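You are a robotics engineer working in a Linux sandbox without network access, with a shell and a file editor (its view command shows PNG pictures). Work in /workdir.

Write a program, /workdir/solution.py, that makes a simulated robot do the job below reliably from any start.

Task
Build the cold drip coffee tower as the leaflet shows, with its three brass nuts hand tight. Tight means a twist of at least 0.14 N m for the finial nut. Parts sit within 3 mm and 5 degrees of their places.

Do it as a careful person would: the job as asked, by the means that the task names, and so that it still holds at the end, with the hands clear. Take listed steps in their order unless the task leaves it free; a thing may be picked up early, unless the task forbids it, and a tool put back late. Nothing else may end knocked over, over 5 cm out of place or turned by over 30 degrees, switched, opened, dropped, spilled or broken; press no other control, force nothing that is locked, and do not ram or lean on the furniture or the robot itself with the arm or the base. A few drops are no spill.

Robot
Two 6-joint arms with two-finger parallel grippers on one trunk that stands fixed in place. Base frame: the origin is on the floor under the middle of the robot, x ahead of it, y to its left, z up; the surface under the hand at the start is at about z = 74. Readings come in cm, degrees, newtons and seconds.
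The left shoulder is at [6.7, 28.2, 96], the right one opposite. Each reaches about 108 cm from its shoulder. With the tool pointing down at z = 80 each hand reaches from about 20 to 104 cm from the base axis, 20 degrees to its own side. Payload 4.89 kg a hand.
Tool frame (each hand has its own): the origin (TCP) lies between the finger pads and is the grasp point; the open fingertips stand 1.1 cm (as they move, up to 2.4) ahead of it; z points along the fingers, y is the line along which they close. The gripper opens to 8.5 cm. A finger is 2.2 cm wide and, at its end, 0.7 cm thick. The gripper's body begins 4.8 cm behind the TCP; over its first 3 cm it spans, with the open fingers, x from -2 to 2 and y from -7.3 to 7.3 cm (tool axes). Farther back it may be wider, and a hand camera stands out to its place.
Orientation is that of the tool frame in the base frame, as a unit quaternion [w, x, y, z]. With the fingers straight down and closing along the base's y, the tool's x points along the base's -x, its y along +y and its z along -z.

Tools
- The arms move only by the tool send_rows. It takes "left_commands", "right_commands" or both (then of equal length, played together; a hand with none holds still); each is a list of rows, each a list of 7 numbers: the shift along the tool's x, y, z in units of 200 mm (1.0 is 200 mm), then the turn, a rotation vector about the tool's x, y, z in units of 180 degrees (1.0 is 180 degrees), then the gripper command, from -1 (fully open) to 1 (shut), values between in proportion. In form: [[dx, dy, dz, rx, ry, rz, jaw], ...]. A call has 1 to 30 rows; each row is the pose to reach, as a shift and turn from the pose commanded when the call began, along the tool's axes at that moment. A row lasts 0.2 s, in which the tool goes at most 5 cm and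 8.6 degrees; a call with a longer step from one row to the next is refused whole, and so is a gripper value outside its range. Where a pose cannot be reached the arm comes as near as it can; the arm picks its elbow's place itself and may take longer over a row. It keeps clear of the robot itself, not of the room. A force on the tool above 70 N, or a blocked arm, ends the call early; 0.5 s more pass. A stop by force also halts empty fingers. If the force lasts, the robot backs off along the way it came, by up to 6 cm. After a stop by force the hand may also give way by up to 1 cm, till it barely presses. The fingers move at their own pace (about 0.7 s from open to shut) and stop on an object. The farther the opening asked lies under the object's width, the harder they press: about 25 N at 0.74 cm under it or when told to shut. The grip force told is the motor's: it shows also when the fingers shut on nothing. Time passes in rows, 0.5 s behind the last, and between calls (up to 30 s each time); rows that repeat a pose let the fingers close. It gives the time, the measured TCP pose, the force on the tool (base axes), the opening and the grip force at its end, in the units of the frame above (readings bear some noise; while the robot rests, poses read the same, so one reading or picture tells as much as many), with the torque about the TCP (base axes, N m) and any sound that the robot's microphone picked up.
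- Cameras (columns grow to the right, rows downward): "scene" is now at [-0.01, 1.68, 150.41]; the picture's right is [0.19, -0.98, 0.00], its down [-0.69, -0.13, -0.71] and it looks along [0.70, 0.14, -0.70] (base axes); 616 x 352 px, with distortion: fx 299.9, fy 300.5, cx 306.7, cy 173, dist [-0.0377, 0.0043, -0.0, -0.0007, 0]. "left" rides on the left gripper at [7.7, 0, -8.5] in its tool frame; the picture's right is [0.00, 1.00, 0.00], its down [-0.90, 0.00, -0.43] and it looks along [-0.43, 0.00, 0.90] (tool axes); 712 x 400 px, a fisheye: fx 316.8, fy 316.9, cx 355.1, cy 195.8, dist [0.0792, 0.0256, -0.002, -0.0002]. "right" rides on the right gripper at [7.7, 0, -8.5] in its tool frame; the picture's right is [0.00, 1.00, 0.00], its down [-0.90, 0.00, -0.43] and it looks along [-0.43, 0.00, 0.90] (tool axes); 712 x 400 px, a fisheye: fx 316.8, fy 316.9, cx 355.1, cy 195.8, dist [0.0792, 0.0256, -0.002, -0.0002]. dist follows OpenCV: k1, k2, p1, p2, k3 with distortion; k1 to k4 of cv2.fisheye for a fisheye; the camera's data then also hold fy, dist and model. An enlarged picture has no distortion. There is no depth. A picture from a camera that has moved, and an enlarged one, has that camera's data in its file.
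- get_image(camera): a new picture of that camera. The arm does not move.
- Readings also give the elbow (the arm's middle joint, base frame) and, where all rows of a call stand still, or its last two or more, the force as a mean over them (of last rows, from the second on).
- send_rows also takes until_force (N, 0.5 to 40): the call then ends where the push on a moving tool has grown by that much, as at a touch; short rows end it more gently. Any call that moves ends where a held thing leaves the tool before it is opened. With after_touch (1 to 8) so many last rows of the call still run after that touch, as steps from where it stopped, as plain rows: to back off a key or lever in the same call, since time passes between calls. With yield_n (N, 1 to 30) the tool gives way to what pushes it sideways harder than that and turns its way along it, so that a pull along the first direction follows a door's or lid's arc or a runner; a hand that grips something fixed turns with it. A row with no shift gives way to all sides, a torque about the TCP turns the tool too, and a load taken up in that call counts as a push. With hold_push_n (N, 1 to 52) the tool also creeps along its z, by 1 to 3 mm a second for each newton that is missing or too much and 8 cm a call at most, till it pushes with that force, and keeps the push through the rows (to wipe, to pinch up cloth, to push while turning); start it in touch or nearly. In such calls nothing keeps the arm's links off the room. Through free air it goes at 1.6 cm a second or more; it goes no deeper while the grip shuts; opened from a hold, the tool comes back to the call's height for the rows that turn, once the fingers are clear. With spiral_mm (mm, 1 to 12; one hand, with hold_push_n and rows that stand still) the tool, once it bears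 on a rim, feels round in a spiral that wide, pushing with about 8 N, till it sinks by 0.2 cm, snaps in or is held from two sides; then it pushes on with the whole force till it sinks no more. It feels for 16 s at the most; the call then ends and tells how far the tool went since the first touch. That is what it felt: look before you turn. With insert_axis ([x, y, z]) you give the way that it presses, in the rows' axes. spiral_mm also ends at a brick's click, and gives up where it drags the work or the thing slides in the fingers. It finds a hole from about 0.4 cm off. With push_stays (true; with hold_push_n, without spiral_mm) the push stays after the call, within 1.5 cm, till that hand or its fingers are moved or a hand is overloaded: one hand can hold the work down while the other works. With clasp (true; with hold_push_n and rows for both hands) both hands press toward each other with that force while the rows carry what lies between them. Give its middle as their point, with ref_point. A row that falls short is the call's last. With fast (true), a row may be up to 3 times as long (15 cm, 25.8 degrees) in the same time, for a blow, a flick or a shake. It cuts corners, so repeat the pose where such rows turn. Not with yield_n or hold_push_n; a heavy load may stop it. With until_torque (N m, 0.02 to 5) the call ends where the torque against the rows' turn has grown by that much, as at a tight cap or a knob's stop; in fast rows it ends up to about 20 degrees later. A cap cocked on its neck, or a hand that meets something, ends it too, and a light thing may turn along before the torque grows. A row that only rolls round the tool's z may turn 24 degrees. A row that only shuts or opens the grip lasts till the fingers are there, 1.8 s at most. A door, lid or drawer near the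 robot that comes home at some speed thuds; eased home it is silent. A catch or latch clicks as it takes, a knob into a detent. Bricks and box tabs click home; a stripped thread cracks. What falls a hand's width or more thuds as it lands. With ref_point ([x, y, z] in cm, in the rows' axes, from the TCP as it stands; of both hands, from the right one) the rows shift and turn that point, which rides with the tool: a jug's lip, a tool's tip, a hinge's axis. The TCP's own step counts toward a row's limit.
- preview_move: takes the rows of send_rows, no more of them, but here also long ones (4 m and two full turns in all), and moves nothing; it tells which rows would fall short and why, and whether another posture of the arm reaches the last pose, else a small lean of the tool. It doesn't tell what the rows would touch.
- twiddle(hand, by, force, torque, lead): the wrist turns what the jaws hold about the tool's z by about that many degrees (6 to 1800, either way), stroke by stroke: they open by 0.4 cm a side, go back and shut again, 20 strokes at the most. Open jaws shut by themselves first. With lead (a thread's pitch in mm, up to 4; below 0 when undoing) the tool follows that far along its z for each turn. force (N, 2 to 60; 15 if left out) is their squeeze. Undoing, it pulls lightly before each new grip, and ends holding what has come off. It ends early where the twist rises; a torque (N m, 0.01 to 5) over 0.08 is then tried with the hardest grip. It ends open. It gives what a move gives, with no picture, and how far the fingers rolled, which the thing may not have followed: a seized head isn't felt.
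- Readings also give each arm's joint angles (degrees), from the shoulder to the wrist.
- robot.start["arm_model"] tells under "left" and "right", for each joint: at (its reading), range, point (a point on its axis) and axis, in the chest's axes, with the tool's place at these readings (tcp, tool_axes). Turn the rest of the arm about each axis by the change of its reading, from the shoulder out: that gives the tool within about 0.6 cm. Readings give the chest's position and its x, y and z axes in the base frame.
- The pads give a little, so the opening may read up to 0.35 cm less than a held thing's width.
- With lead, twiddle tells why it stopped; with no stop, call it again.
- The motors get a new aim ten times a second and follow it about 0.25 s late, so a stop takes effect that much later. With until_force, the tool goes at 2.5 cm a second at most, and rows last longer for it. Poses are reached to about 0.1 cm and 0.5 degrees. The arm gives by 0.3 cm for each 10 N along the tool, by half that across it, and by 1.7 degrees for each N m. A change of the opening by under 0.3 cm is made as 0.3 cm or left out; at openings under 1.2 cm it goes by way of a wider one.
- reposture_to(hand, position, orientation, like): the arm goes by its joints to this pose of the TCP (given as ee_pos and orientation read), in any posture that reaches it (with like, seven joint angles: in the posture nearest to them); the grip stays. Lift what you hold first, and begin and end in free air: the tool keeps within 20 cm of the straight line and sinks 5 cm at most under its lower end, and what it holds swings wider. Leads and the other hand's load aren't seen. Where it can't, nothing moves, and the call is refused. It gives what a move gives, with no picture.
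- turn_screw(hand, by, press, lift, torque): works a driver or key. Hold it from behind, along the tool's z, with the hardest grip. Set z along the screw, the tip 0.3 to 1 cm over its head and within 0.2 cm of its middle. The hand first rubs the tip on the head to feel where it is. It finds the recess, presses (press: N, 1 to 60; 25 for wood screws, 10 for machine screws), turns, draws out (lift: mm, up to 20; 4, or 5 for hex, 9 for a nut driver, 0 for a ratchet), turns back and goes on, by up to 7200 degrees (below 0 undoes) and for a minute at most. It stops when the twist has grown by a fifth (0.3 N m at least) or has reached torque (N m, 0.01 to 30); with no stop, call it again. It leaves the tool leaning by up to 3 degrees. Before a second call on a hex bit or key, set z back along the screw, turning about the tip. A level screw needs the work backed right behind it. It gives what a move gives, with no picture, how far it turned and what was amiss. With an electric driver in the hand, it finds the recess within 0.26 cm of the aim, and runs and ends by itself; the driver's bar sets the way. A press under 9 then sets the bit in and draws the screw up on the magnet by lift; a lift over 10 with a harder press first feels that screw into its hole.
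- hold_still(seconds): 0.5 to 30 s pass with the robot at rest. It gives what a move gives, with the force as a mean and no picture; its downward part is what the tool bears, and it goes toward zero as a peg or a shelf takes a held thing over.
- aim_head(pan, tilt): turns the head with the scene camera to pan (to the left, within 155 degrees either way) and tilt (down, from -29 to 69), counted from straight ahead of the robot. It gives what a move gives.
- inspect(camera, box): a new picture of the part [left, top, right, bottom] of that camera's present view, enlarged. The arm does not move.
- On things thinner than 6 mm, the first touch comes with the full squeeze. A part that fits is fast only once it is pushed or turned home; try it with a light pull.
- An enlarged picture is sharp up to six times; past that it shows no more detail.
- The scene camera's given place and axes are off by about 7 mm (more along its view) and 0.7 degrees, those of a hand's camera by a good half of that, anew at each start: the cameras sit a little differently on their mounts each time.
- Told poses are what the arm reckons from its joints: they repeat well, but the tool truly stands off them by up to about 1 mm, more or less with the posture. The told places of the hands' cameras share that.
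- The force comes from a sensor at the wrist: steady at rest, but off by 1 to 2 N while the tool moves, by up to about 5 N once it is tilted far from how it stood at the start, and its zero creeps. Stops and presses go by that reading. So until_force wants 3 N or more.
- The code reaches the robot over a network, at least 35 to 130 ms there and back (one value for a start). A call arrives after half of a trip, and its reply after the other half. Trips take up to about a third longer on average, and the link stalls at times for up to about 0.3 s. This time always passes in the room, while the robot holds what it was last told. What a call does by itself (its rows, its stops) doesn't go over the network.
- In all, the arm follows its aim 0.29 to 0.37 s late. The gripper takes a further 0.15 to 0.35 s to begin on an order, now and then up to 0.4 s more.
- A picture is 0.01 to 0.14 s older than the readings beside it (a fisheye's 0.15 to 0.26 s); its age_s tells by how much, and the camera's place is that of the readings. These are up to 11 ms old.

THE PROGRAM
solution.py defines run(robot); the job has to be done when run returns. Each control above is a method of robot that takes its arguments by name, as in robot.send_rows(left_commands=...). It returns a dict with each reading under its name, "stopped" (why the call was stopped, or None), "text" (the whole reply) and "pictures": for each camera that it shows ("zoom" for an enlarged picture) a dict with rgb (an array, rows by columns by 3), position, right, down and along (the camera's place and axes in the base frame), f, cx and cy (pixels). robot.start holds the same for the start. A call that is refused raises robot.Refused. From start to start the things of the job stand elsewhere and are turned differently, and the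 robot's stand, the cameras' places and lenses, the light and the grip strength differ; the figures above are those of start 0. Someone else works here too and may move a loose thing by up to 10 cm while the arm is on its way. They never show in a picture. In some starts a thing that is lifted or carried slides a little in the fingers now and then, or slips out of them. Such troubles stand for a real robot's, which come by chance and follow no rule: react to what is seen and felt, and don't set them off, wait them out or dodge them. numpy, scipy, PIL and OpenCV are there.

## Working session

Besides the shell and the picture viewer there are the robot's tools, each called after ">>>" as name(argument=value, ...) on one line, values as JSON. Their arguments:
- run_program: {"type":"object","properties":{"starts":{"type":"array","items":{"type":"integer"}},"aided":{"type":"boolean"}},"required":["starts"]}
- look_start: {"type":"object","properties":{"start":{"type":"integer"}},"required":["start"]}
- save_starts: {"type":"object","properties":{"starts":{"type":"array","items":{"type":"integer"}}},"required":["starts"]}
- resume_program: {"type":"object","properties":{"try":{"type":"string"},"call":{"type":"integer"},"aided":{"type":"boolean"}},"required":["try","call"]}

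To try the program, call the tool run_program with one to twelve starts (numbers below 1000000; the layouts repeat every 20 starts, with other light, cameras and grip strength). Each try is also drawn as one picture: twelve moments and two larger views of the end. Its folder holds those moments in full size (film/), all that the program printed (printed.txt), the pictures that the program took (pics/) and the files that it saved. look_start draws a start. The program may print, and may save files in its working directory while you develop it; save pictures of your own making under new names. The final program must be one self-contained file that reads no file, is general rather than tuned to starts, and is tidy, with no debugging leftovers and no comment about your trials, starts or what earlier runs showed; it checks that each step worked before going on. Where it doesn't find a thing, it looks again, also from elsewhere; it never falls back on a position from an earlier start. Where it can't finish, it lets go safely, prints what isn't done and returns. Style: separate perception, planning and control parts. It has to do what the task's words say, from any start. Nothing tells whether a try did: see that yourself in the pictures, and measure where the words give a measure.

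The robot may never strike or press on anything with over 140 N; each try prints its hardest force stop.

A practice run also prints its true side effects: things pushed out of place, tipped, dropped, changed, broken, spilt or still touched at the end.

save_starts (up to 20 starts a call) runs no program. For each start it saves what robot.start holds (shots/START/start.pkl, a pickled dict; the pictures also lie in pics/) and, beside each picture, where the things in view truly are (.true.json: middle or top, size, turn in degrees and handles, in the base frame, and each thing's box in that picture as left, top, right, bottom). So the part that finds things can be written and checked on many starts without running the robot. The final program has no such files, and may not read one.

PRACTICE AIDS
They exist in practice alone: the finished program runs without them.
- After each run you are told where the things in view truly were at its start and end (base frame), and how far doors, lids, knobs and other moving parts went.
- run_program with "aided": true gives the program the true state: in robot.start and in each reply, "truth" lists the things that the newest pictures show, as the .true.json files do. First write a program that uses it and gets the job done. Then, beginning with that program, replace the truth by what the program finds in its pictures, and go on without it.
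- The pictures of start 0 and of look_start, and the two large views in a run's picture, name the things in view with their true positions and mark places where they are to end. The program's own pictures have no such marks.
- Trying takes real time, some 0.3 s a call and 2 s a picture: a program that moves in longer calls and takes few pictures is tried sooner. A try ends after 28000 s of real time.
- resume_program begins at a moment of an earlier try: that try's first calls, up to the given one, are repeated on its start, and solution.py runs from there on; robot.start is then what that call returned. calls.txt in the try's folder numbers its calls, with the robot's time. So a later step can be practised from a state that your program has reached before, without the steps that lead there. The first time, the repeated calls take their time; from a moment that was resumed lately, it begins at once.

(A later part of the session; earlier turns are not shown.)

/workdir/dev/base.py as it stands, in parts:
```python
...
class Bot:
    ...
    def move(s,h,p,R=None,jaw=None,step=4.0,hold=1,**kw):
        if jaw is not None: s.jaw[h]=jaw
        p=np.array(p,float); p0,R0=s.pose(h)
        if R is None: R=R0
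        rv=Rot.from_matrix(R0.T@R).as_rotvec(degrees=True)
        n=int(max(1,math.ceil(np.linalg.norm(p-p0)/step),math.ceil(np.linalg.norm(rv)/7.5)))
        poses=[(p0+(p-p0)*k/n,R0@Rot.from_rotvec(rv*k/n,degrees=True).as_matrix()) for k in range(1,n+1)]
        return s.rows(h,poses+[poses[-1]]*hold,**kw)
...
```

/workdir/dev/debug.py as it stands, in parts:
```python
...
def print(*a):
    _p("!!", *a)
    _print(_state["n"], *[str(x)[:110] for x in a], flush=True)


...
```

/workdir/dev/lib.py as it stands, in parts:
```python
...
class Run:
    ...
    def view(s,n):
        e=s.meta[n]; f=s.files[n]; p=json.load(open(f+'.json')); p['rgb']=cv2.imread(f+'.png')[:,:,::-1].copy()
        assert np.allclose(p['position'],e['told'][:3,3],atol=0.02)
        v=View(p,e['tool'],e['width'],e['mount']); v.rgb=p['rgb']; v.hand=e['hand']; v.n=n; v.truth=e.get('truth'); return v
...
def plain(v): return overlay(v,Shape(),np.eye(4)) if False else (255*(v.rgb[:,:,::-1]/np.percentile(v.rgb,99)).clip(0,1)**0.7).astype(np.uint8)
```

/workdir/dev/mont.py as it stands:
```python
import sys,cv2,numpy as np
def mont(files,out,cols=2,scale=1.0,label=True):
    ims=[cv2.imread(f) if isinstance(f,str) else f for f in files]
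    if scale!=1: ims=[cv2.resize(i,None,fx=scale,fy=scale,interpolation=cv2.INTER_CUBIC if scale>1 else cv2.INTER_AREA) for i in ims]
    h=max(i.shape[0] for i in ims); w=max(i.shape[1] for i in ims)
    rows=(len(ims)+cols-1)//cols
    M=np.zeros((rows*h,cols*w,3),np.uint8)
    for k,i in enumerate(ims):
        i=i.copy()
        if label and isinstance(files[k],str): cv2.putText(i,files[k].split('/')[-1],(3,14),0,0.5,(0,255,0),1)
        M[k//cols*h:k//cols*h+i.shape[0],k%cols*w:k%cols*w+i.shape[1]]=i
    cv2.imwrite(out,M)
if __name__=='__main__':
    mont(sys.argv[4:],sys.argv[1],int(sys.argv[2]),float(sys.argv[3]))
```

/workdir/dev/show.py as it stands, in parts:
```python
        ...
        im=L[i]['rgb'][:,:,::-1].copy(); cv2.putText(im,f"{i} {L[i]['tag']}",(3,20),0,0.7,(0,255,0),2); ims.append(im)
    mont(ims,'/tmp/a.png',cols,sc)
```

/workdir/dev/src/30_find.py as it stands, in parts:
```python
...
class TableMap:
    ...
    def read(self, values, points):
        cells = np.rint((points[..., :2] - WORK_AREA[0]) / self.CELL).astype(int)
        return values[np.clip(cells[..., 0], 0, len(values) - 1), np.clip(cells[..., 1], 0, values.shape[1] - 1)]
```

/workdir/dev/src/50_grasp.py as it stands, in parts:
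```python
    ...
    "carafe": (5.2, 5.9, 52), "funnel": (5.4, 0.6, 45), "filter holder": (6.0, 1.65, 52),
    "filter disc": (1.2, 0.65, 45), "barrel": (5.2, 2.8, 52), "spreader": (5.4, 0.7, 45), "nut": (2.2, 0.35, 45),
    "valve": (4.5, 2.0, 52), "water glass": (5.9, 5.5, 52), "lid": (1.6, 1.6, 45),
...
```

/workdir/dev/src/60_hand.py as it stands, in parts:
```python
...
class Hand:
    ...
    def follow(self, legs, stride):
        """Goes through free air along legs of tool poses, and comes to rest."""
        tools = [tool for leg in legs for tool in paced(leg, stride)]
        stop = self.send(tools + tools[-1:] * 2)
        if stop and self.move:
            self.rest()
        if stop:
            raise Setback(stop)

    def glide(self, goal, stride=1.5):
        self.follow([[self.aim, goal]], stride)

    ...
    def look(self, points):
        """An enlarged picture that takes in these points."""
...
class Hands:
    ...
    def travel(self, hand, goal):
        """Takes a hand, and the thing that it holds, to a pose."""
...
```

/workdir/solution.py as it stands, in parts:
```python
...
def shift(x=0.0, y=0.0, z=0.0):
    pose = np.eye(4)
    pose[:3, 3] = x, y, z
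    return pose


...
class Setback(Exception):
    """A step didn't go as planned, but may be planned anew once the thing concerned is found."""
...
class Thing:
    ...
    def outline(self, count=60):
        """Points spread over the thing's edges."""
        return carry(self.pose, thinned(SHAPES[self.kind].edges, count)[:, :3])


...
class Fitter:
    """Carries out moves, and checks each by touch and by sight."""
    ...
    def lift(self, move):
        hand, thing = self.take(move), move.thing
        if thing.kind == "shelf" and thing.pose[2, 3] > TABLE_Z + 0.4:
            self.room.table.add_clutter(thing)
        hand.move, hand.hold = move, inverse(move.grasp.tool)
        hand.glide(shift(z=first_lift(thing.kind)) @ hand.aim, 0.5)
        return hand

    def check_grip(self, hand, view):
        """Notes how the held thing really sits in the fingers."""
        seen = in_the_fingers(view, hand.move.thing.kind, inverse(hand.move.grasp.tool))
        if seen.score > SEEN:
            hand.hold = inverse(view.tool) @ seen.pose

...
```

```bash
cd /workdir; cat dev/debug.py dev/lib.py dev/mkresume.py dev/brief.sh dev/evheld.py dev/simall.sh dev/simplan.py
```

```text
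# ---- development hooks
import pickle as _pk, time as _time, traceback as _tb, base64 as _b64, zlib as _zl
np.set_printoptions(suppress=True, precision=2, linewidth=200)
_LOG = []
_state = {"n": 0, "t": 0, "t0": _time.process_time()}
_print = print
_sv = step_values
_RESUME = None


def _p(*a):
    with open("debug.txt", "a") as f: _print(*a, file=f)


def print(*a):
    _p("!!", *a)
    _print(_state["n"], *[str(x)[:110] for x in a], flush=True)


def _wrap(owner, name, after=None, before=None):
    inner = getattr(owner, name) if not isinstance(owner, dict) else owner[name]

    def outer(*a, **k):
        if before: before(*a, **k)
        r = inner(*a, **k)
        if after: after(r, *a, **k)
        return r
    if isinstance(owner, dict): owner[name] = outer
    else: setattr(owner, name, outer)


class _Spy:
    def __init__(s, robot):
        s.r, s.start, s.Refused = robot, robot.start, robot.Refused

    def __getattr__(s, name):
        def call(**k):
            r = getattr(s.r, name)(**k)
            _state["n"] += 1
            if r.get("truth"): _state["truth"] = r["truth"]
            _state["t"] = r.get("time_s", _state.get("t"))
            if r.get("stopped") and "as was asked" not in r["stopped"]: _p("   STOP", _state["n"], name, r["stopped"])
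            extra = [l for l in r["text"].split("\n") if not l.startswith(("left_", "right_", "time_s", "chest", "head pan", "stopped", "truth", "left joints", "right joints"))]
            if extra and name != "inspect": _p("   TEXT", _state["n"], " | ".join(extra)[:330])
            return r
        return call


def _zoomed(view, hand, box):
    view.n = _state["n"]
    _LOG.append(dict(what="view", n=view.n, hand=hand.name, tool=view.tool, width=hand.width, mount=hand.mount,
                     told=view.told, truth=_state.pop("truth", None)))


def _things(me=None):
    return [(t.kind, t.pose, t.built_in, t is me) for t in _state["b"].room.things]


def _stood(r, view, thing, within, screens=()):
    d = _sv(r.pose @ inverse(thing.pose))
    _LOG.append(dict(what="standing", n=view.n, kind=thing.kind, prior=thing.pose, pose=r.pose, score=r.score, within=within,
                     built=thing.built_in, things=_things(thing)))
    _p(f"   see#{view.n} {thing.kind}{'*' * thing.built_in} at {place_of(r.pose)} moved {place_of(r.pose - thing.pose)} rot {d[3:]} score {r.score:.2f}")


def _held(r, view, kind, grip):
    d = _sv(inverse(view.tool) @ r.pose @ inverse(grip))
    _LOG.append(dict(what="held", n=view.n, kind=kind, prior=view.tool @ grip, pose=r.pose, score=r.score))
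    _p(f"   held#{view.n} {kind} slip {d} score {r.score:.2f}")


def _mounted(r, views, foot, *a):
    _LOG.append(dict(what="mount", ns=[v.n for v in views], prior=foot.pose, mount=r[0], pose=r[1].pose))
    _p(f"   mount {[v.n for v in views]} {_sv(shift(*-CAMERA_PLACE) @ r[0] @ shift(*CAMERA_PLACE))} foot {place_of(r[1].pose)} {yaw_of(r[1].pose):.2f} score {r[1].score:.2f}")


def _strayed(r, views, kind, known, area):
    _LOG.append(dict(what="strayed", ns=[v.n for v in views], kind=kind, area=area, things=_things(), pose=r and r.pose))
    _p(f"   strayed {kind} {[v.n for v in views]}", r and f"at {r.middle} tilt {tilt_of(r.pose):.0f} score {r.score:.2f}")


def _felt(r, hand, goal, force, stride):
    _p(f"   feel#{_state['n']} {'touch' if r else 'free'} off {place_of(hand.tool - goal)} F {hand.reading('contact_force')} T {hand.reading('ft_torque')}")


def _gripped(r, hand, opening):
    if opening < 8.4: _p(f"   grip {opening:.2f} -> {hand.width:.2f} {hand.reading('grasp_force'):.0f}N F {hand.reading('contact_force')}")


def _moving(b, move, stage=None):
    _p(f"[{_state['n']} t={_state['t']:.0f} cpu={_time.process_time() - _state['t0']:.0f}] {'FIT' if stage else 'PARK'} {move.thing.kind} {move.hand} pitch {move.grasp.pitch} from {place_of(move.thing.pose)} to {place_of(move.seat)}")


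def _followed(r, hand, legs, stride=4.0):
    d = _sv(inverse(legs[-1][-1]) @ hand.tool)
    if np.abs(d[:3]).max() > 0.2 or np.abs(d[3:]).max() > 0.8: _p(f"   follow#{_state['n']} miss {d}")


def _save(job):
    if any(h.move for h in job.hands): return
    th = job.room.things
    table = {k: v for k, v in vars(job.room.table).items() if k in ("top", "clutter")}
    _LOG.append(dict(what="state", n=_state["n"], blob=_zl.compress(_pk.dumps(dict(
        things=[(t.kind, t.pose, t.score, t.built_in) for t in th], back=job.room.back, table=table,
        stage_of={th.index(t): LEAFLET.index(s) for t, s in job.stage_of.items()}, lost=[th.index(t) for t in job.lost],
        hands={h.name: (h.aim, h.opening, h.mount, h.camera, {k: (v if k != "rgb" else v.shape) for k, v in h.lens.items()}) for h in job.hands},
        bases={k: a.base for k, a in job.room.arms.items()})))))


def _restore(job, blob):
    s = _pk.loads(_zl.decompress(blob))
    th = job.room.things = [Thing(*t) for t in s["things"]]
    job.room.back = s["back"]
    tm = job.room.table = TableMap.__new__(TableMap)
    vars(tm).update(s["table"])
    tm.points = place_of(pose_grid(*(np.arange(a, b, tm.CELL) for a, b in zip(*WORK_AREA)), TABLE_Z))
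    tm.inside, tm.from_clutter = tm.distances(tm.top == 0), tm.distances(tm.clutter)
    job.stage_of = {th[i]: LEAFLET[k] for i, k in s["stage_of"].items()}
    job.lost = [th[i] for i in s["lost"]]
    for h in job.hands:
        h.aim, h.opening, h.mount, h.camera, h.lens = s["hands"][h.name]
        h.lens["rgb"] = np.zeros(h.lens["rgb"], np.uint8)
        job.room.arms[h.name].base = s["bases"][h.name]


_G = globals()
_wrap(Hand, "zoom", _zoomed)
_wrap(Hand, "feel", _felt)
_wrap(Hand, "grip", _gripped)
_wrap(Hand, "follow", _followed)
_wrap(Hand, "screw", lambda r, h, *a: _p(f"   screw#{_state['n']} at {place_of(h.tool)} tilt {180 - tilt_of(h.tool):.1f} w {h.width}"))
_wrap(Fitter, "lower", lambda r, f, h, seat, *a: _p(f"   proud {r:.2f} side {(h.move.thing.pose - seat)[:2, 3]}"))
_wrap(Fitter, "tighten", lambda r, f, h, nut, g: _p(f"   tight {r} back {_sv(inverse(nut.pose @ g.tool) @ h.tool)} T {h.reading('ft_torque')}"))
_wrap(Scout, "find_again", before=lambda b, t: _p(f"   search {t.kind} from {place_of(t.pose)}"))
_wrap(_G, "standing", _stood)
_wrap(_G, "strayed", _strayed)
_wrap(_G, "in_the_fingers", _held)
_wrap(_G, "camera_mount", _mounted)
_wrap(Fitter, "fit", before=_moving)
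_wrap(Fitter, "park", before=_moving)
_wrap(Fitter, "draw", before=lambda b, move, leg: _p(f"[{_state['n']}] TOW from {place_of(leg[0])} to {place_of(leg[-1])}"))
_wrap(Job, "__init__", lambda r, b, robot: _state.update(b=b))
_wrap(Job, "advance", before=_save)
_wrap(Scout, "take_stock", lambda r, b: _p("stock", " ".join(f"{t.kind[:6]}{place_of(t.pose)[:2].round()}{t.score:.2f}" for t in b.room.things if "column" not in t.kind)))
_run = run


def run(robot):
    if _RESUME:
        n, start, blob = _pk.loads(_b64.b64decode(_RESUME))
        _state["n"] = n
        for k, v in start.items(): robot.start.setdefault(k, v)
        for h in HANDS: robot.start.setdefault("pictures", {}).setdefault(h, start["pictures"][h])
        Scout.take_stock = lambda s: _restore(_state["b"], blob)
    try:
        _run(_Spy(robot))
    except Exception:
        _tb.print_exc()
    finally:
        _pk.dump(_LOG, open("log.pkl", "wb"))
import glob,pickle,sys,time,json
sys.path.insert(0,'/workdir/dev')
from mont import mont
for f in sorted(glob.glob('/workdir/dev/src/*.py')): exec(compile(open(f).read(),f,'exec'))
np.set_printoptions(suppress=True,precision=3,linewidth=200)
def load(run): return pickle.load(open(glob.glob(f'/workdir/runs/{run}*/log.pkl')[0],'rb'))
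def tool_of(r,h):
    w,x,y,z=r[h+'_orientation']; T=shift(*r[h+'_ee_pos']); T[:3,:3]=Rotation.from_quat([x,y,z,w]).as_matrix(); return T
def view_of(p,mount=np.eye(4)):
    v=View(p,tool_of(p['pose'],p['hand']),p['pose'][p['hand']+'_width'],mount); v.hand=p['hand']; v.raw=p; v.rgb=p['rgb']; return v
def overlay(v,shape,pose,screens=(),im=None,col=(0,255,0),gain=True,r=3):
    if im is None:
        im=v.rgb[:,:,::-1].copy()
        if gain: im=(255*(im/np.percentile(im,99)).clip(0,1)**0.7).astype(np.uint8)
    e=seen_edges(shape.at(pose),v.eye,screens)
    for a,b in v.pixels(e[:,:3]):
        if abs(a)<5000 and abs(b)<5000: cv2.circle(im,(int(round(a*4)),int(round(b*4))),r,col,-1,cv2.LINE_AA,2)
    return im
def survey_log(s): return pickle.load(open(glob.glob(f'/workdir/runs/01[23]_start{s}/log.pkl')[0],'rb'))
def start_of(s): return pickle.load(open(f'/workdir/shots/{s}/start.pkl','rb'))
NAMES={'tower foot':'foot','tower shelf':'shelf','carafe funnel':'funnel','amber grounds barrel':'barrel','drip spreader':'spreader','drip valve':'valve'}
def truth_of(s):
    return [dict(t,name=NAMES.get(t['name'],t['name'])) for t in json.load(open(f'/workdir/shots/{s}/pics/000_scene.true.json'))['things']]
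def plan_view(views,k=5,z=74.5):
    X,Y=np.meshgrid(np.arange(120,52,-1/k),np.arange(84,-62,-1/k),indexing='ij')
    P=np.stack([X,Y,np.full_like(X,z)],-1); out=np.zeros(X.shape+(3,),np.uint8); best=np.full(X.shape,1e9)
    for v in views:
        px=v.pixels(P); d=np.abs(Y-v.eye[1]); d[sample(v.clear,px)<0.5]=1e9
        im=(255*(v.rgb/np.percentile(v.rgb.reshape(-1,3),75,axis=0)*0.7).clip(0,1)).astype(np.uint8)
        w=cv2.remap(im,px.astype(np.float32),None,cv2.INTER_AREA); m=d<best; out[m]=w[m]; best[m]=d[m]
    return out[:,:,::-1].copy()
def true_pose(t):
    c=t['centre']; P=shift(c[0],c[1],t['foot_top_z'][0])@turn(z=t['yaw'])
    if t['name']=='foot': P=P@inverse(FOOT_MIDDLE)
    if t['name']=='shelf': P=shift(c[0],c[1],c[2]-0.6)@turn(z=t['yaw'])@inverse(SHELF_MIDDLE)
    return P
class Run:
    def __init__(s,run,start):
        s.dir=f'/workdir/runs/{run:03d}_start{start}'; s.log=pickle.load(open(s.dir+'/log.pkl','rb'))
        s.meta={e['n']:e for e in s.log if e['what']=='view'}
        s.files=dict(zip(s.meta,sorted((f[:-4] for f in glob.glob(s.dir+'/pics/*_zoom.png')),key=lambda f:int(f.split('/')[-1].split('_')[0]))))
    def view(s,n):
        e=s.meta[n]; f=s.files[n]; p=json.load(open(f+'.json')); p['rgb']=cv2.imread(f+'.png')[:,:,::-1].copy()
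        assert np.allclose(p['position'],e['told'][:3,3],atol=0.02)
        v=View(p,e['tool'],e['width'],e['mount']); v.rgb=p['rgb']; v.hand=e['hand']; v.n=n; v.truth=e.get('truth'); return v
    def fits(s,what,kind=None): return [e for e in s.log if e['what']==what and kind in (None,e.get('kind'))]
def crop(im,v,pts,size=400,pad=1.25):
    p=v.pixels(pts); c=(p.min(0)+p.max(0))/2; h=(p.max(0)-p.min(0)).max()/2*pad; k=size/(2*h)
    return cv2.warpAffine(im,np.array([[k,0,size/2-k*c[0]],[0,k,size/2-k*c[1]]]),(size,size),flags=cv2.INTER_CUBIC)
def plain(v): return overlay(v,Shape(),np.eye(4)) if False else (255*(v.rgb[:,:,::-1]/np.percentile(v.rgb,99)).clip(0,1)**0.7).astype(np.uint8)
"""usage: mkresume.py RUN START N [extra.py]: builds solution.py that resumes from the saved state at call N"""
import sys,pickle,base64,subprocess
run,start,n=map(int,sys.argv[1:4])
log=pickle.load(open(f'/workdir/runs/{run:03d}_start{start}/log.pkl','rb'))
e=[e for e in log if e['what']=='state' and e['n']==n]
if not e: print([e['n'] for e in log if e['what']=='state']); sys.exit()
st=pickle.load(open('/workdir/shots/0/start.pkl','rb'))
keep={k:st[k] for k in ('arm_model','chest axes','chest position')}
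keep['pictures']={h:{k:v for k,v in st['pictures'][h].items() if k!='rgb'} for h in ('left','right')}
subprocess.run(['bash','/workdir/dev/build.sh'])
with open('/workdir/solution.py','a') as f:
    f.write('\n_RESUME = %r\n'%base64.b64encode(pickle.dumps((n,keep,e[0]['blob']))))
    for x in sys.argv[4:]: f.write(open(x).read())
# brief.sh RUNDIR : the log without noise
sed -E 's/(left|right) joints allow a turn about the tool.s z of: \[[^]]*\]( \| )?//g' $1/debug.txt | grep -v -E '^   TEXT [0-9]+ *$'
exec(open('/workdir/dev/lib.py').read())
import collections
R=collections.defaultdict(list)
for a in sys.argv[1:]:
    run,s=map(int,a.split(':')); r=Run(run,s)
    for e in r.fits('held'):
        v=r.view(e['n']); grip=inverse(v.tool)@e['prior']; t=in_the_fingers(v,e['kind'],grip)
        d=place_of(t.pose-e['prior']); xa=unit(np.cross(v.tool[:3,1],UP)); tl=step_values(inverse(v.tool)@t.pose@inverse(grip))[4]
        R[e['kind']].append(f"{s}#{e['n']}({d@xa:.2f},{d[2]:.2f},{tl:.1f}|{t.score:.2f})".replace('0.','.'))
for k in R: print(k,' '.join(R[k]))
export OMP_NUM_THREADS=1 OPENBLAS_NUM_THREADS=1; cd /workdir; (python dev/simplan.py 0 1 2 3 4 5 6 7 8 9 > /tmp/p0.txt 2>&1 & python dev/simplan.py 10 11 12 13 14 15 16 17 18 19 > /tmp/p1.txt 2>&1; wait); cat /tmp/p0.txt /tmp/p1.txt
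exec(open('/workdir/dev/lib.py').read())
S=pickle.load(open('/workdir/dev/stock.pkl','rb')); MP=pickle.load(open('/workdir/dev/maps.pkl','rb'))
def room_of(s):
    st=start_of(s); th=[Thing(*t) for t in S[s] if t[0]!='leaflet']; tm=TableMap.__new__(TableMap); vars(tm).update(MP[s])
    room=Room({h:Arm(st,h) for h in HANDS}); room.furnish(th,tm); return room
def do(room,m,hover,log):
    t=m.thing; T=t.pose@m.spin@m.grasp.tool; a=T@shift(z=-m.grasp.back_off); G=m.seat@m.grasp.tool
    if room.route(m.hand,HOMES[m.hand],a,m.grasp.width+1.4) is None: log.append('NOROUTE-IN')
    car=carry(inverse(m.grasp.tool),thinned(SHAPES[t.kind].edges,80)[:,:3])
    if room.imagined([t]).route(m.hand,shift(z=first_lift(t.kind))@T,shift(z=hover)@G,m.grasp.width,car) is None: log.append('NOROUTE-CARRY')
    if t.kind=='shelf' and t.pose[2,3]>74.4: room.table.add_clutter(t)
    t.pose=m.seat
    if room.route(m.hand,shift(z=hover)@G,HOMES[m.hand],m.grasp.width+.9) is None: log.append('NOROUTE-OUT')
def sim(s,jit=0):
    room=room_of(s); foot=room.of_kind('foot')[0]; log=[]; t0=time.time(); p0=place_of(foot.pose)[:2].round()
    try:
        for it in range(20):
            tow=plan_tow(room,foot)
            if tow is None: break
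            if tow.in_the_way:
                m=freeing_move(room,tow.in_the_way[0],keep_off=tow.path)
                do(room,m,hover_height(m.thing.kind),log); log.append('park '+m.thing.kind)
            else:
                h=unit((tow.path[-1]@tow.post-tow.path[0]@tow.post)[:2,3]); m=peg_moves(room,foot,tow.post,h)[0]
                foot.pose=tow.path[min(10,len(tow.path)-1)]; log.append(f'T{m.hand[0]}{m.grasp.pitch or ""}')
        log.append(f'{p0}->{place_of(foot.pose)[:2].round()}'); foot.built_in=True
        stages=list(LEAFLET)
        for it in range(50):
            if not stages: break
            m,st=next_move(room,stages); do(room,m,st.hover if st else hover_height(m.thing.kind),log)
            if st: m.thing.built_in=True; stages=[x for x in stages if x is not st]
            log.append(f'{m.thing.kind[:4] if st else m.thing.kind[:5].upper()}:{m.hand[0]}{m.grasp.pitch or ""}')
    except Mishap as e: log.append('!!!'+str(e))
    print(s,round(time.time()-t0),' '.join(log),flush=True)
if __name__=='__main__':
    for s in sys.argv[1:]: sim(int(s))
```

```bash
cd /workdir; ls runs | tail -8; bash dev/brief.sh runs/017_start1 | cut -c1-210 | sed -n '1,400p' | grep -n -E "FIT|PARK|!!|STOP|heard|held|search|strayed" | tail -80
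```

```text
015_start11
015_start17
015_start3
016_start0
017_start0
017_start1
017_start11
017_start3
131:   held#248 filter disc slip [-0.15  0.01 -0.05 -0.    0.1  -0.  ] score 0.77
138:[255 t=679 cpu=41] FIT barrel right pitch 0 from [ 86.8 -14.6  74. ] to [71.49  1.02 89.8 ]
142:   held#263 barrel slip [-0.06 -0.01  0.    0.01 -0.52  0.  ] score 0.65
149:[270 t=714 cpu=41] FIT spreader right pitch 0 from [ 68.8 -38.   74. ] to [71.52  1.03 94.88]
153:   held#280 spreader slip [ 0.01 -0.01 -0.01 -0.   -0.19 -0.  ] score 0.85
160:[287 t=753 cpu=42] FIT studded column right pitch 0 from [ 85.21 -39.49  75.  ] to [76.93 -2.09 89.  ]
164:   held#296 studded column slip [ 0.05  0.02  0.02 -0.17  0.05  0.08] score 0.80
171:[303 t=794 cpu=43] FIT studded column right pitch 0 from [ 83.78 -34.49  75.  ] to [66.1  -2.05 89.  ]
175:   held#313 studded column slip [-0.1   0.01  0.47 -0.1  -0.04  0.04] score 0.79
182:[320 t=836 cpu=43] FIT studded column right pitch 0 from [ 82.34 -29.49  75.  ] to [71.59  7.32 89.  ]
186:   held#329 studded column slip [ 0.03 -0.03  0.03 -0.07 -0.84  0.01] score 0.63
193:[336 t=880 cpu=44] FIT shelf left pitch 0 from [91.89 26.24 75.18] to [71.57  1.05 99.  ]
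198:   held#350 shelf slip [-0.04  0.05 -0.02 -0.06 -0.11 -0.19] score 0.31
204:[357 t=938 cpu=45] FIT nut left pitch 0 from [65.94 38.66 74.  ] to [ 71.65   7.31 100.2 ]
208:   STOP 364 send_rows stopped in row 9 (left hand): the held thing left the tool; the commanded pose is now the measured one
209:   TEXT 364 heard: thud
210:!! Setback: the nut slipped out of the fingers
211:   search nut from [66.29 38.45 85.37]
212:   strayed nut [367, 371, 375] at [64.35 26.6  74.98] tilt 88 score 0.50
213:[375 t=983 cpu=47] PARK nut left pitch -45 from [63.41 25.7  74.94] to [ 71.2 -28.4  74. ]
217:!! Setback: the fingers didn't get hold of the nut
218:   search nut from [63.11 25.53 74.94]
219:   strayed nut [385, 389, 393] at [64.33 26.66 75.03] tilt 88 score 0.40
220:[393 t=1028 cpu=48] FIT nut left pitch 0 from [68.36 17.5  74.  ] to [ 71.65   7.31 100.2 ]
224:   STOP 400 send_rows stopped in row 9 (left hand): the held thing left the tool; the commanded pose is now the measured one
225:   TEXT 400 heard: thud
226:!! Setback: the nut slipped out of the fingers
227:   search nut from [68.29 17.62 91.77]
228:   strayed nut [403, 407, 410] at [82.07 19.77 75.3 ] tilt 0 score 0.31
229:[410 t=1068 cpu=50] FIT nut left pitch 0 from [82.07 19.77 74.  ] to [ 71.65   7.31 100.2 ]
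234:!! Setback: the fingers didn't get hold of the nut
235:   search nut from [82.25 19.72 74.  ]
236:   strayed nut [420, 424, 427] at [82.26 19.89 75.08] tilt 93 score 0.42
237:[427 t=1109 cpu=51] PARK nut left pitch 90 from [80.97 19.98 75.14] to [67.88 42.68 75.08]
242:!! Setback: the fingers didn't get hold of the nut
243:   search nut from [81.58 19.82 75.14]
244:   strayed nut [437, 441, 444] at [82.86 19.39 75.18] tilt 91 score 0.45
245:[444 t=1149 cpu=53] PARK nut left pitch -90 from [81.63 19.81 75.21] to [67.88 42.68 75.08]
249:   held#455 nut slip [ 0.1   0.01  0.04 -0.    0.01 -0.  ] score 0.25
255:[462 t=1198 cpu=53] PARK nut left pitch -45 from [67.92 42.24 75.08] to [68.8 43.6 74. ]
259:   held#471 nut slip [-1.37 -0.    1.24  0.   -0.2   0.01] score 0.27
265:[478 t=1235 cpu=54] FIT nut left pitch 0 from [69.28 43.66 74.  ] to [ 71.65   7.31 100.2 ]
269:   held#487 nut slip [ 0.14 -0.03  0.04 -0.   -0.03  0.  ] score 0.15
274:   held#494 nut slip [ 0.15 -0.03  0.04  0.   -0.08  0.  ] score 0.17
281:   held#502 nut slip [ 0.14 -0.03  0.04  0.   -0.04 -0.  ] score 0.18
288:!! Setback: the nut doesn't go home
289:   held#511 nut slip [ 0.17 -0.02  0.05  0.01 -0.1   0.  ] score 0.24
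295:[518 t=1354 cpu=56] FIT nut left pitch 0 from [66.59 17.56 74.  ] to [ 71.77   7.33 100.2 ]
300:!! Setback: the fingers didn't get hold of the nut
301:   search nut from [66.41 17.18 74.  ]
302:   strayed nut [528, 532, 535] at [66.63 17.07 75.01] tilt 91 score 0.47
303:[535 t=1392 cpu=57] PARK nut left pitch 90 from [67.22 18.23 75.03] to [65.48 16.28 75.08]
307:   STOP 542 send_rows stopped in row 22 (left hand): the held thing left the tool; the commanded pose is now the measured one
308:!! Setback: the nut slipped out of the fingers
309:   search nut from [65.51 17.62 86.13]
310:   strayed nut [545, 549, 552] at [62.9  18.32 75.05] tilt 88 score 0.49
311:[552 t=1436 cpu=60] PARK nut left pitch 60 from [61.63 18.62 74.99] to [ 70.1  -30.8   75.08]
315:   held#563 nut slip [-0.43 -0.    0.64 -0.   -0.15  0.01] score 0.88
321:[570 t=1486 cpu=60] PARK nut right pitch -45 from [ 70.41 -31.02  75.08] to [ 68.8 -30.8  74. ]
325:   STOP 579 send_rows stopped in row 16 (right hand): the held thing left the tool; the commanded pose is now the measured one
326:   TEXT 579 heard: thud
327:!! Setback: the nut slipped out of the fingers
328:   search nut from [ 76.94 -31.05  86.35]
329:   strayed nut [582, 586, 590] None
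332:   strayed nut [582, 586, 590, 595, 598, 601] None
333:   strayed nut [605, 609, 612, 616, 619, 623] at [ 87.84 -11.14  75.3 ] tilt 0 score 0.46
334:[623 t=1615 cpu=69] FIT nut right pitch 0 from [ 77.94 -15.06  74.  ] to [ 66.37  -2.05 100.2 ]
338:   held#632 nut slip [-0.04  0.   -0.    0.   -0.18 -0.  ] score 0.88
351:   STOP 645 twiddle the twist at the wrist rose to the torque asked for
355:   STOP 648 send_rows stopped in row 4 (right hand): the torque grew by the amount asked; the commanded pose is now the measured one
359:[651 t=1843 cpu=70] FIT nut right pitch 0 from [ 87.84 -11.14  74.  ] to [ 77.01  -2.03 100.2 ]
364:!! Setback: the fingers didn't get hold of the nut
365:   search nut from [ 87.47 -11.64  74.  ]
366:   strayed nut [662, 666, 669] at [ 88.13 -11.6   75.17] tilt 90 score 0.42
367:[669 t=1887 cpu=71] PARK nut right pitch -45 from [ 88.3  -10.31  75.18] to [ 78.4 -16.4  74. ]
371:   held#678 nut slip [ 0.07 -0.01 -0.01  0.    0.1  -0.01] score 0.76
377:[685 t=1925 cpu=72] FIT nut right pitch 0 from [ 78.4  -16.41  74.  ] to [ 77.01  -2.03 100.2 ]
381:   held#694 nut slip [ 0.03 -0.    0.01 -0.01 -0.12 -0.  ] score 0.86
394:   STOP 707 twiddle the twist at the wrist rose to the torque asked for
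398:   STOP 710 send_rows stopped in row 2 (right hand): the torque grew by the amount asked; the commanded pose is now the measured one
```

View /workdir/start0/pics/000_scene.png

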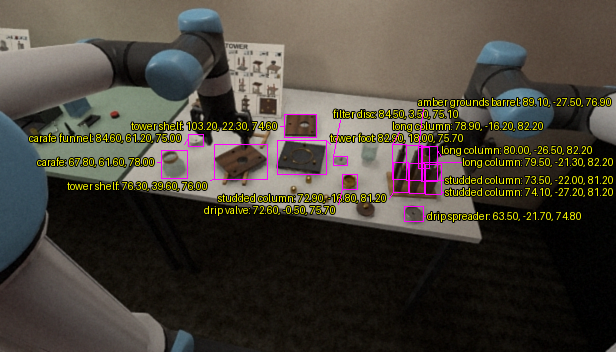

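```bash
cd /workdir; for s in 0 1 3 11; do echo == $s; bash dev/brief.sh runs/017_start$s | cut -c1-170 | awk '/FIT|PARK/{last=$0} /held#/{split($0,a,"slip"); if (match($0,/\[[^]]*\]/)){s=substr($0,RSTART+1,RLENGTH-2); n=split(s,v," "); if (v[3]>0.15||v[3]<-0.15) print $0}} /left the tool/{print last; print $0}'; done
```

```text
== 0
   held#73 nut slip [-0.23  0.01  0.41 -0.   -0.06 -0.  ] score 0.73
[65 t=183 cpu=34] PARK nut left pitch -15 from [71.66 13.3  74.  ] to [66.4 29.2 74. ]
   STOP 95 send_rows stopped in row 11 (left hand): the held thing left the tool; the commanded pose is now the measured one
   held#117 carafe slip [ 0.11  0.    0.17 -0.03  0.12  0.  ] score 0.42
   held#266 barrel slip [ 0.32 -0.02  1.07  0.01 -0.45 -0.02] score 0.57
[273 t=694 cpu=44] FIT spreader left pitch 0 from [ 63.26 -21.82  74.  ] to [75.   13.19 94.88]
   STOP 283 send_rows stopped in row 6 (left hand): the held thing left the tool; the commanded pose is now the measured one
   held#342 studded column slip [ 0.51  0.04  1.56 -0.11  0.94  0.19] score 0.24
   held#359 studded column slip [-0.1   0.02  0.36 -0.17 -0.86  0.08] score 0.24
[373 t=954 cpu=48] FIT shelf left pitch 20 from [103.54  20.9   74.08] to [75.11 13.34 99.  ]
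   STOP 385 send_rows stopped in row 15 (left hand): the held thing left the tool; the commanded pose is now the measured one
   held#503 nut slip [ 0.01 -0.01  0.27  0.   -0.15 -0.  ] score 0.88
[540 t=1679 cpu=57] PARK nut left pitch 15 from [66.1 17.5 74. ] to [64.  26.8 74. ]
   STOP 547 send_rows stopped in row 13 (left hand): the held thing left the tool; the commanded pose is now the measured one
== 1
   held#193 long column slip [ 0.03 -0.03  0.3   0.1   0.3  -0.04] score 0.83
   held#214 shelf slip [-0.12  0.02  0.19 -0.03 -0.41  0.1 ] score 0.83
   held#313 studded column slip [-0.1   0.01  0.47 -0.1  -0.04  0.04] score 0.79
[357 t=938 cpu=45] FIT nut left pitch 0 from [65.94 38.66 74.  ] to [ 71.65   7.31 100.2 ]
   STOP 364 send_rows stopped in row 9 (left hand): the held thing left the tool; the commanded pose is now the measured one
[393 t=1028 cpu=48] FIT nut left pitch 0 from [68.36 17.5  74.  ] to [ 71.65   7.31 100.2 ]
   STOP 400 send_rows stopped in row 9 (left hand): the held thing left the tool; the commanded pose is now the measured one
   held#471 nut slip [-1.37 -0.    1.24  0.   -0.2   0.01] score 0.27
[535 t=1392 cpu=57] PARK nut left pitch 90 from [67.22 18.23 75.03] to [65.48 16.28 75.08]
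   STOP 542 send_rows stopped in row 22 (left hand): the held thing left the tool; the commanded pose is now the measured one
   held#563 nut slip [-0.43 -0.    0.64 -0.   -0.15  0.01] score 0.88
[570 t=1486 cpu=60] PARK nut right pitch -45 from [ 70.41 -31.02  75.08] to [ 68.8 -30.8  74. ]
   STOP 579 send_rows stopped in row 16 (right hand): the held thing left the tool; the commanded pose is now the measured one
== 3
== 11
   held#358 nut slip [-0.13  0.01  0.31  0.   -0.17  0.  ] score 0.83
   held#416 nut slip [-0.02 -0.01  0.34  0.01 -0.15 -0.01] score 0.93
[423 t=1419 cpu=46] FIT nut left pitch 0 from [ 68.6  -23.58  74.  ] to [ 81.28  11.11 100.2 ]
   STOP 432 send_rows stopped in row 20 (left hand): the held thing left the tool; the commanded pose is now the measured one
```

```bash
cd /workdir; sed -n '358,368p;396,402p' runs/017_start1/calls.txt | cut -c1-260; cat runs/017_start1/printed.txt | tail -30
```

```text
358 944.1 s send_rows
359 944.2 s inspect
360 946.2 s send_rows
361 950.8 s send_rows
362 952.3 s send_rows
363 954.7 s send_rows
364 956.8 s send_rows
365 959.8 s send_rows
366 961.7 s send_rows
367 961.8 s inspect
368 967.5 s send_rows
396 1037.4 s send_rows
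397 1041.9 s send_rows
398 1043.5 s send_rows
399 1045.8 s send_rows
400 1048.2 s send_rows
401 1051.2 s send_rows
402 1053.0 s send_rows
58 Setback: the fingers didn't get hold of the filter disc
364 Setback: the nut slipped out of the fingers
381 Setback: the fingers didn't get hold of the nut
400 Setback: the nut slipped out of the fingers
417 Setback: the fingers didn't get hold of the nut
434 Setback: the fingers didn't get hold of the nut
508 Setback: the nut doesn't go home
525 Setback: the fingers didn't get hold of the nut
542 Setback: the nut slipped out of the fingers
579 Setback: the nut slipped out of the fingers
658 Setback: the fingers didn't get hold of the nut
713 Stopped: no arm finds a way to fit the nut
714 Not done: nut, valve, water glass, lid
```

```bash
cd /workdir; bash dev/brief.sh runs/017_start11 | cut -c1-200 | tail -22; cat > /tmp/a.py <<'E'
exec(open('/workdir/dev/lib.py').read())
r=Run(17,11)
ns=[n for n in r.meta if n>432]; print(ns)
ims=[cv2.resize(plain(r.view(n)),(640,400)) for n in ns[:12]]
for im,n in zip(ims,ns): cv2.putText(im,str(n),(5,25),0,0.8,(0,255,0),2)
while len(ims)%3: ims.append(ims[0]*0)
cv2.imwrite('/tmp/a.png',np.vstack([np.hstack(ims[i:i+3]) for i in range(0,len(ims),3)]))
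E
python /tmp/a.py
```

```text
   feel#429 free off [-0.24 -0.16  0.14] F [-0.9  0.8 -0.7] T [-0.12 -0.13  0.03]
   grip 1.20 -> 2.21 38N F [-1.2  0.6  1. ]
   follow#431 miss [ 0.11 -0.29 -0.2  -0.11  0.04  0.35]
   STOP 432 send_rows stopped in row 20 (left hand): the held thing left the tool; the commanded pose is now the measured one
   TEXT 432 heard: thud
!! Setback: the nut slipped out of the fingers
   search nut from [ 72.71 -10.38 101.51]
   follow#435 miss [ 0.    0.25  0.06 -0.09  0.4  -0.24]
   follow#439 miss [ 0.   -0.22  0.08 -0.01 -0.6  -0.11]
   follow#442 miss [-0.12  0.03  0.21 -0.37 -0.    0.16]
   strayed nut [437, 441, 444] None
   follow#445 miss [-0.22  0.07 -0.15 -0.11  0.46 -0.34]
   strayed nut [437, 441, 444, 449, 453, 457] None
   follow#470 miss [ 0.25 -0.04  0.18  0.67  0.01 -0.17]
   follow#473 miss [ 0.25  0.07  0.15  0.67  0.01 -0.17]
   follow#477 miss [-0.3  -0.12  0.06 -0.19 -0.06 -0.51]
   strayed nut [461, 465, 468, 472, 475, 479] None
   follow#481 miss [ 0.23  0.19  0.23  0.59  0.09 -0.18]
   follow#485 miss [-0.33 -0.07  0.03 -0.28 -0.15 -0.44]
   strayed nut [483, 487, 491, 495] None
!! Stopped: the nut can't be found
!! Not done: nut, valve, water glass, lid
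[437, 441, 444, 449, 453, 457, 461, 465, 468, 472, 475, 479, 483, 487, 491, 495]
```

View /tmp/a.png

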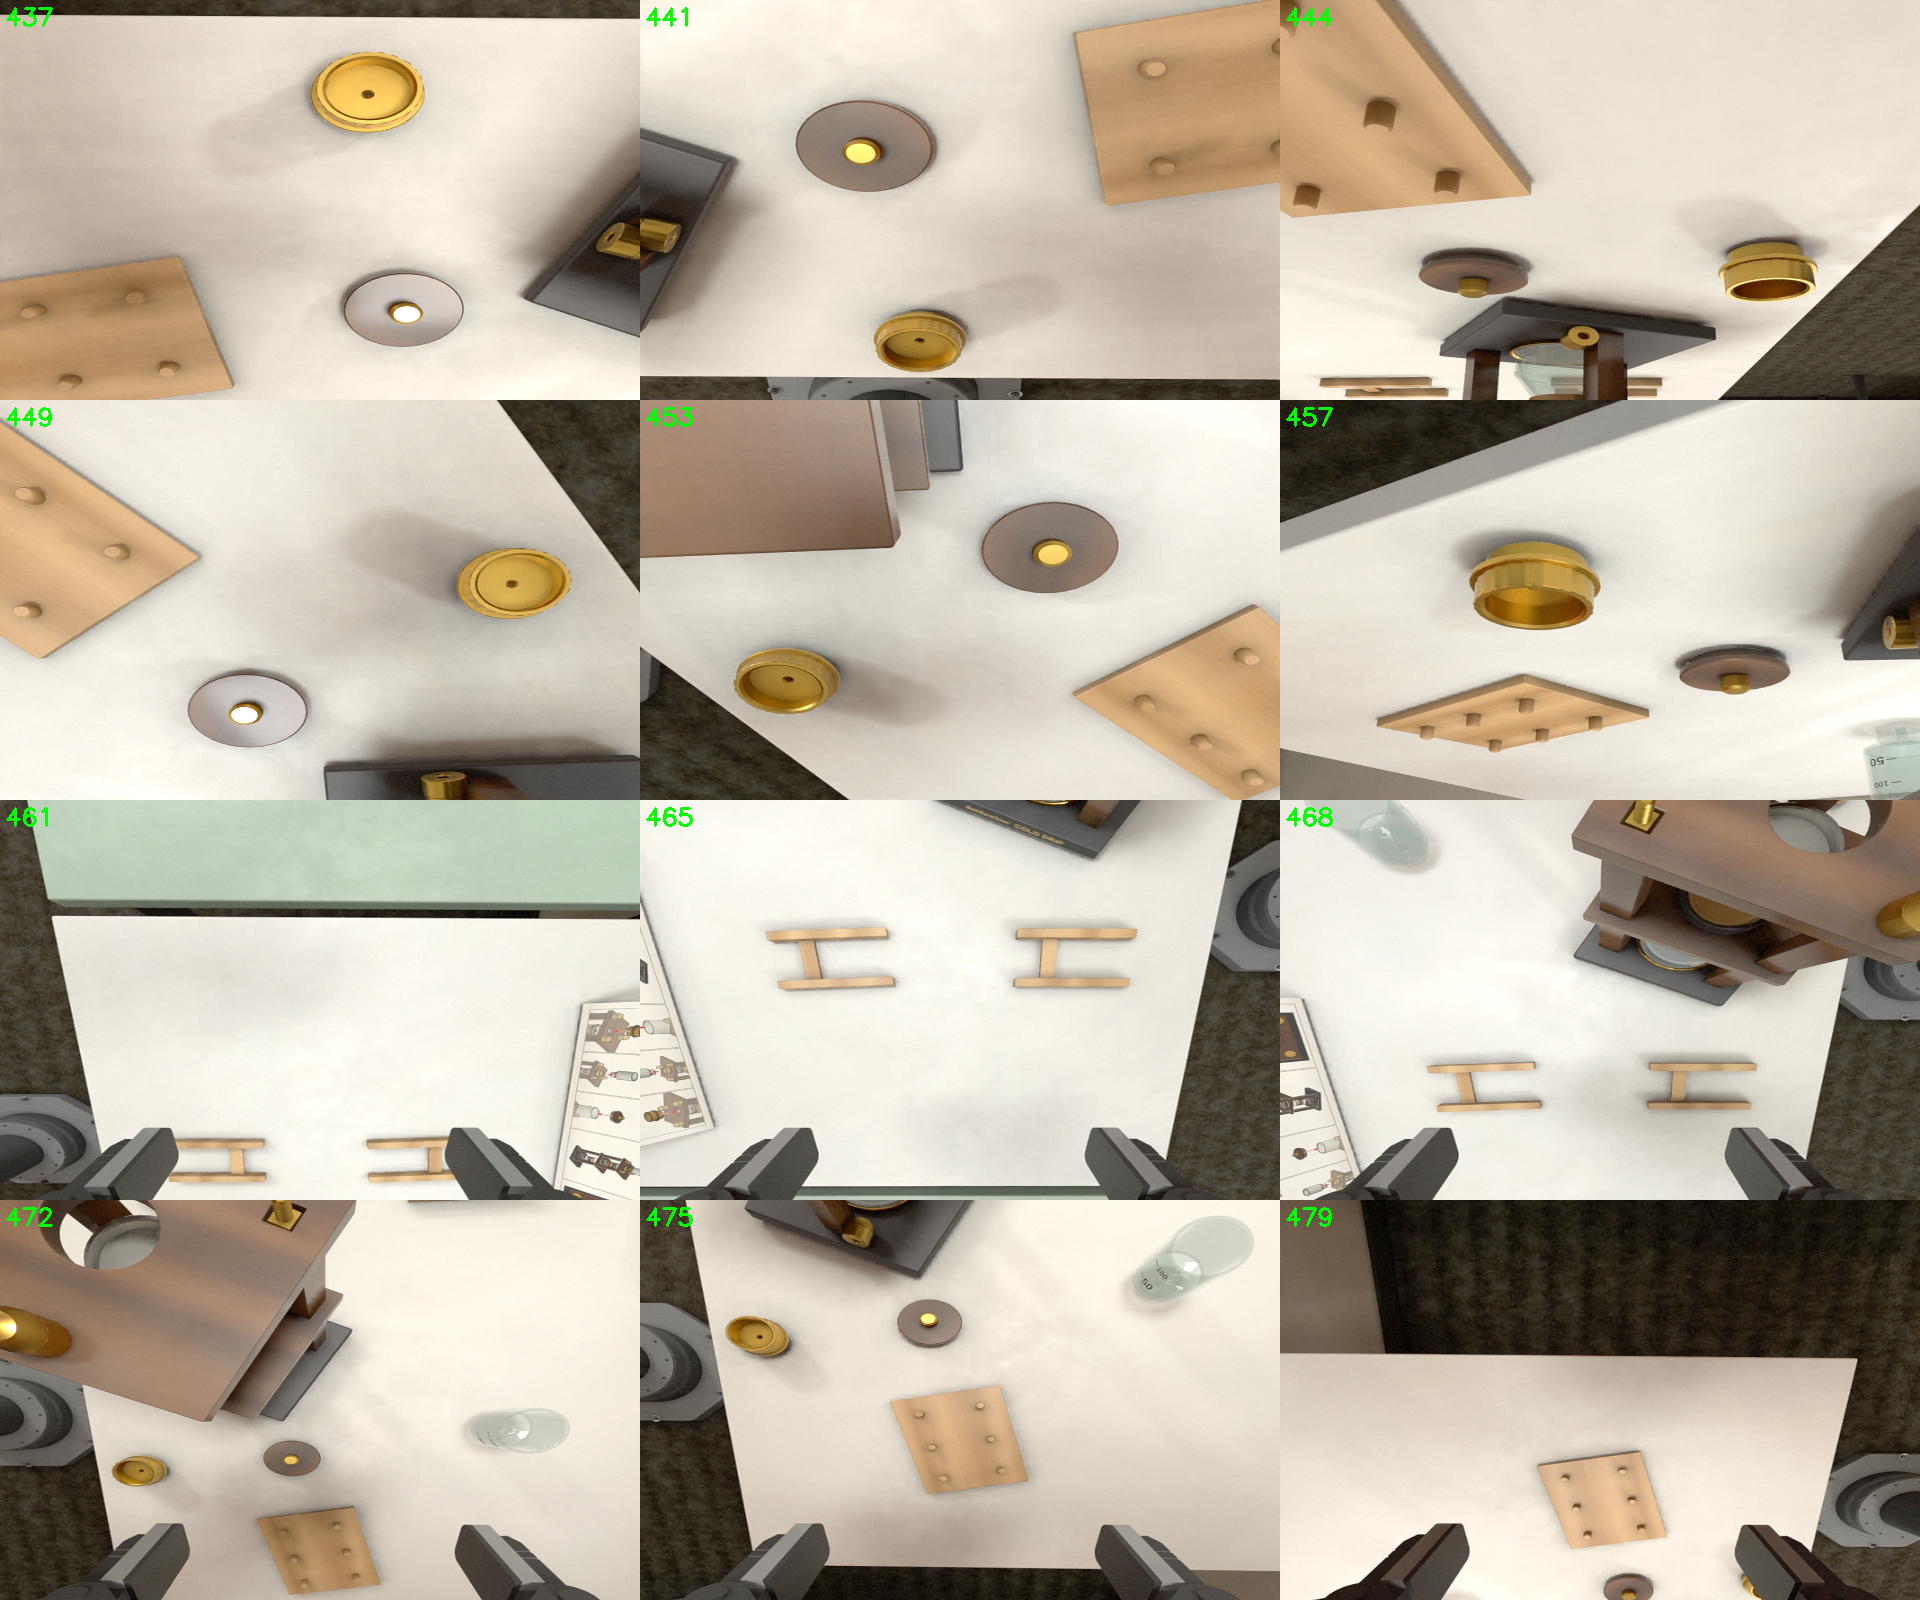

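```bash
cd /workdir; python - <<'E'
import re
p='dev/src/50_grasp.py'; s=open(p).read()
s=s.replace('"nut": (2.2, 0.35, 45)','"nut": (2.2, 0.1, 45)')
open(p,'w').write(s)
p='dev/src/60_hand.py'; s=open(p).read()
s=s.replace("""        if stop:
            raise Setback(stop)

    def glide""","""        if stop:
            raise Setback(stop)
        self.aim = self.tool

    def glide""")
open(p,'w').write(s)
E
cat > /tmp/x1.py <<'E'

def _only_carry(self, move, stage):
    hand = self.lift(move)
    self.hands.travel(hand, shift(z=stage.hover) @ move.seat @ move.grasp.tool)
    self.check_grip(hand, hand.look(move.thing.outline()))
    raise KeyboardInterrupt
_fit0 = Fitter.fit
def _fit(self, move, stage):
    try:
        _only_carry(self, move, stage)
    except (Setback, KeyboardInterrupt) as e:
        print("end", e)
    raise ValueError("done")
Fitter.fit = _fit
E
python dev/mkresume.py 17 1 357 /tmp/x1.py; tail -c 600 solution.py
```

```text
2192 solution.py
2kEsnLeIXudo/0P1j5Zfxwfr7HLlC9wTFSqVWZv5nGN+S/asOF+rPzdNmPvS4XdHq9xoX2aLs9fx+UH/fg3Rpff7Sd+RyQhD7l64+fX/H+LzhkZtS4U0Psnz5kX59tQYukgwtrY0i9vsf/ALuhzriUh5Qu'

def _only_carry(self, move, stage):
    hand = self.lift(move)
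    self.hands.travel(hand, shift(z=stage.hover) @ move.seat @ move.grasp.tool)
    self.check_grip(hand, hand.look(move.thing.outline()))
    raise KeyboardInterrupt
_fit0 = Fitter.fit
def _fit(self, move, stage):
    try:
        _only_carry(self, move, stage)
    except (Setback, KeyboardInterrupt) as e:
        print("end", e)
    raise ValueError("done")
Fitter.fit = _fit
```

>>> resume_program(try="017_start1", call=357)

```text
start 1: the program ran to its end; ended at 957 s after 7 calls; force stops 0; side effects: none; picture: runs/018_start1/film.png
truly, at the start (base frame, cm): tower foot middle [80.5, 7.8, 75.7], turned 5.0 degrees; long column middle [88.1, -27.9, 82.2], turned -74.0 degrees; studded column middle [82.4, -29.6, 81.2], turned -74.0 degrees; long column middle [89.6, -32.9, 82.2], turned -74.0 degrees; studded column middle [83.8, -34.6, 81.2], turned -74.0 degrees; long column middle [91.1, -37.9, 82.2], turned -74.0 degrees; studded column middle [85.3, -39.6, 81.2], turned -74.0 degrees; tower shelf middle [73.8, 28.0, 76.0], turned 86.0 degrees; tower shelf middle [93.2, 26.2, 76.0], turned -93.0 degrees; carafe middle [86.5, 52.5, 78.0], turned 9.0 degrees; carafe funnel middle [77.0, 47.4, 75.0], turned -25.0 degrees; filter holder middle [88.7, 40.2, 75.5], turned 80.0 degrees; filter disc middle [65.8, 9.0, 75.1], turned -90.0 degrees; amber grounds barrel middle [86.7, -14.8, 76.9], turned 121.0 degrees; drip spreader middle [68.7, -38.2, 74.8], turned -71.0 degrees; drip valve middle [69.1, -10.6, 75.7], turned -46.0 degrees
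truly, at the end (base frame, cm): tower foot middle [71.6, 1.9, 75.7], turned 0.0 degrees; long column middle [71.6, 7.2, 83.2], turned 0.0 degrees; studded column middle [71.6, 7.2, 95.2], turned 0.0 degrees; long column middle [66.2, -2.1, 83.2], turned 0.0 degrees; studded column middle [66.1, -2.1, 95.2], turned 0.0 degrees; long column middle [77.0, -2.1, 83.2], turned 0.0 degrees; studded column middle [77.0, -2.1, 95.2], turned 0.0 degrees; tower shelf middle [71.5, 2.5, 88.4], turned 0.0 degrees; tower shelf middle [71.5, 2.5, 99.6], turned 0.0 degrees; carafe middle [71.5, 1.0, 80.0], turned -31.0 degrees; carafe funnel middle [71.5, 1.1, 84.1], turned -75.0 degrees; filter holder middle [71.5, 1.0, 89.0], turned 45.0 degrees; filter disc middle [71.5, 1.0, 90.5], turned -84.0 degrees; amber grounds barrel middle [71.6, 1.0, 92.7], turned 131.0 degrees; drip spreader middle [71.5, 1.0, 95.7], turned -41.0 degrees; drip valve middle [69.1, -10.6, 75.7], turned -46.0 degrees
364 end the nut slipped out of the fingers
Traceback (most recent call last):
  File "solution.py", line 2188, in run
    _run(_Spy(robot))
    ~~~~^^^^^^^^^^^^^
  File "solution.py", line 2024, in run
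    part()
    ~~~~^^
  File "solution.py", line 2004, in build
    self.advance()
    ~~~~~~~~~~~~^^
  File "solution.py", line 2057, in outer
    r = inner(*a, **k)
  File "solution.py", line 1995, in advance
    self.fitter.fit(move, stage)
    ~~~~~~~~~~~~~~~^^^^^^^^^^^^^
  File "solution.py", line 2207, in _fit
    raise ValueError("done")
ValueError: done
```

```bash
cd /workdir; bash dev/brief.sh runs/018_start1 | cut -c1-200; tail -8 runs/018_start1/calls.txt
```

```text
   see#359 nut at [65.83 38.83 74.  ] moved [-0.11  0.17  0.  ] rot [-0. -0.  0.] score 0.97
   feel#361 free off [0.   0.01 0.04] F [-0.6  0.8  0. ] T [-0.11 -0.08  0.03]
   grip 1.20 -> 2.12 31N F [-0.4  0.6 -0.2]
   STOP 364 send_rows stopped in row 9 (left hand): the held thing left the tool; the commanded pose is now the measured one
!! end the nut slipped out of the fingers
357 937.5 s inspect
358 944.1 s send_rows
359 944.1 s inspect
360 946.1 s send_rows
361 950.8 s send_rows
362 952.1 s send_rows
363 954.5 s send_rows
364 956.7 s send_rows
```

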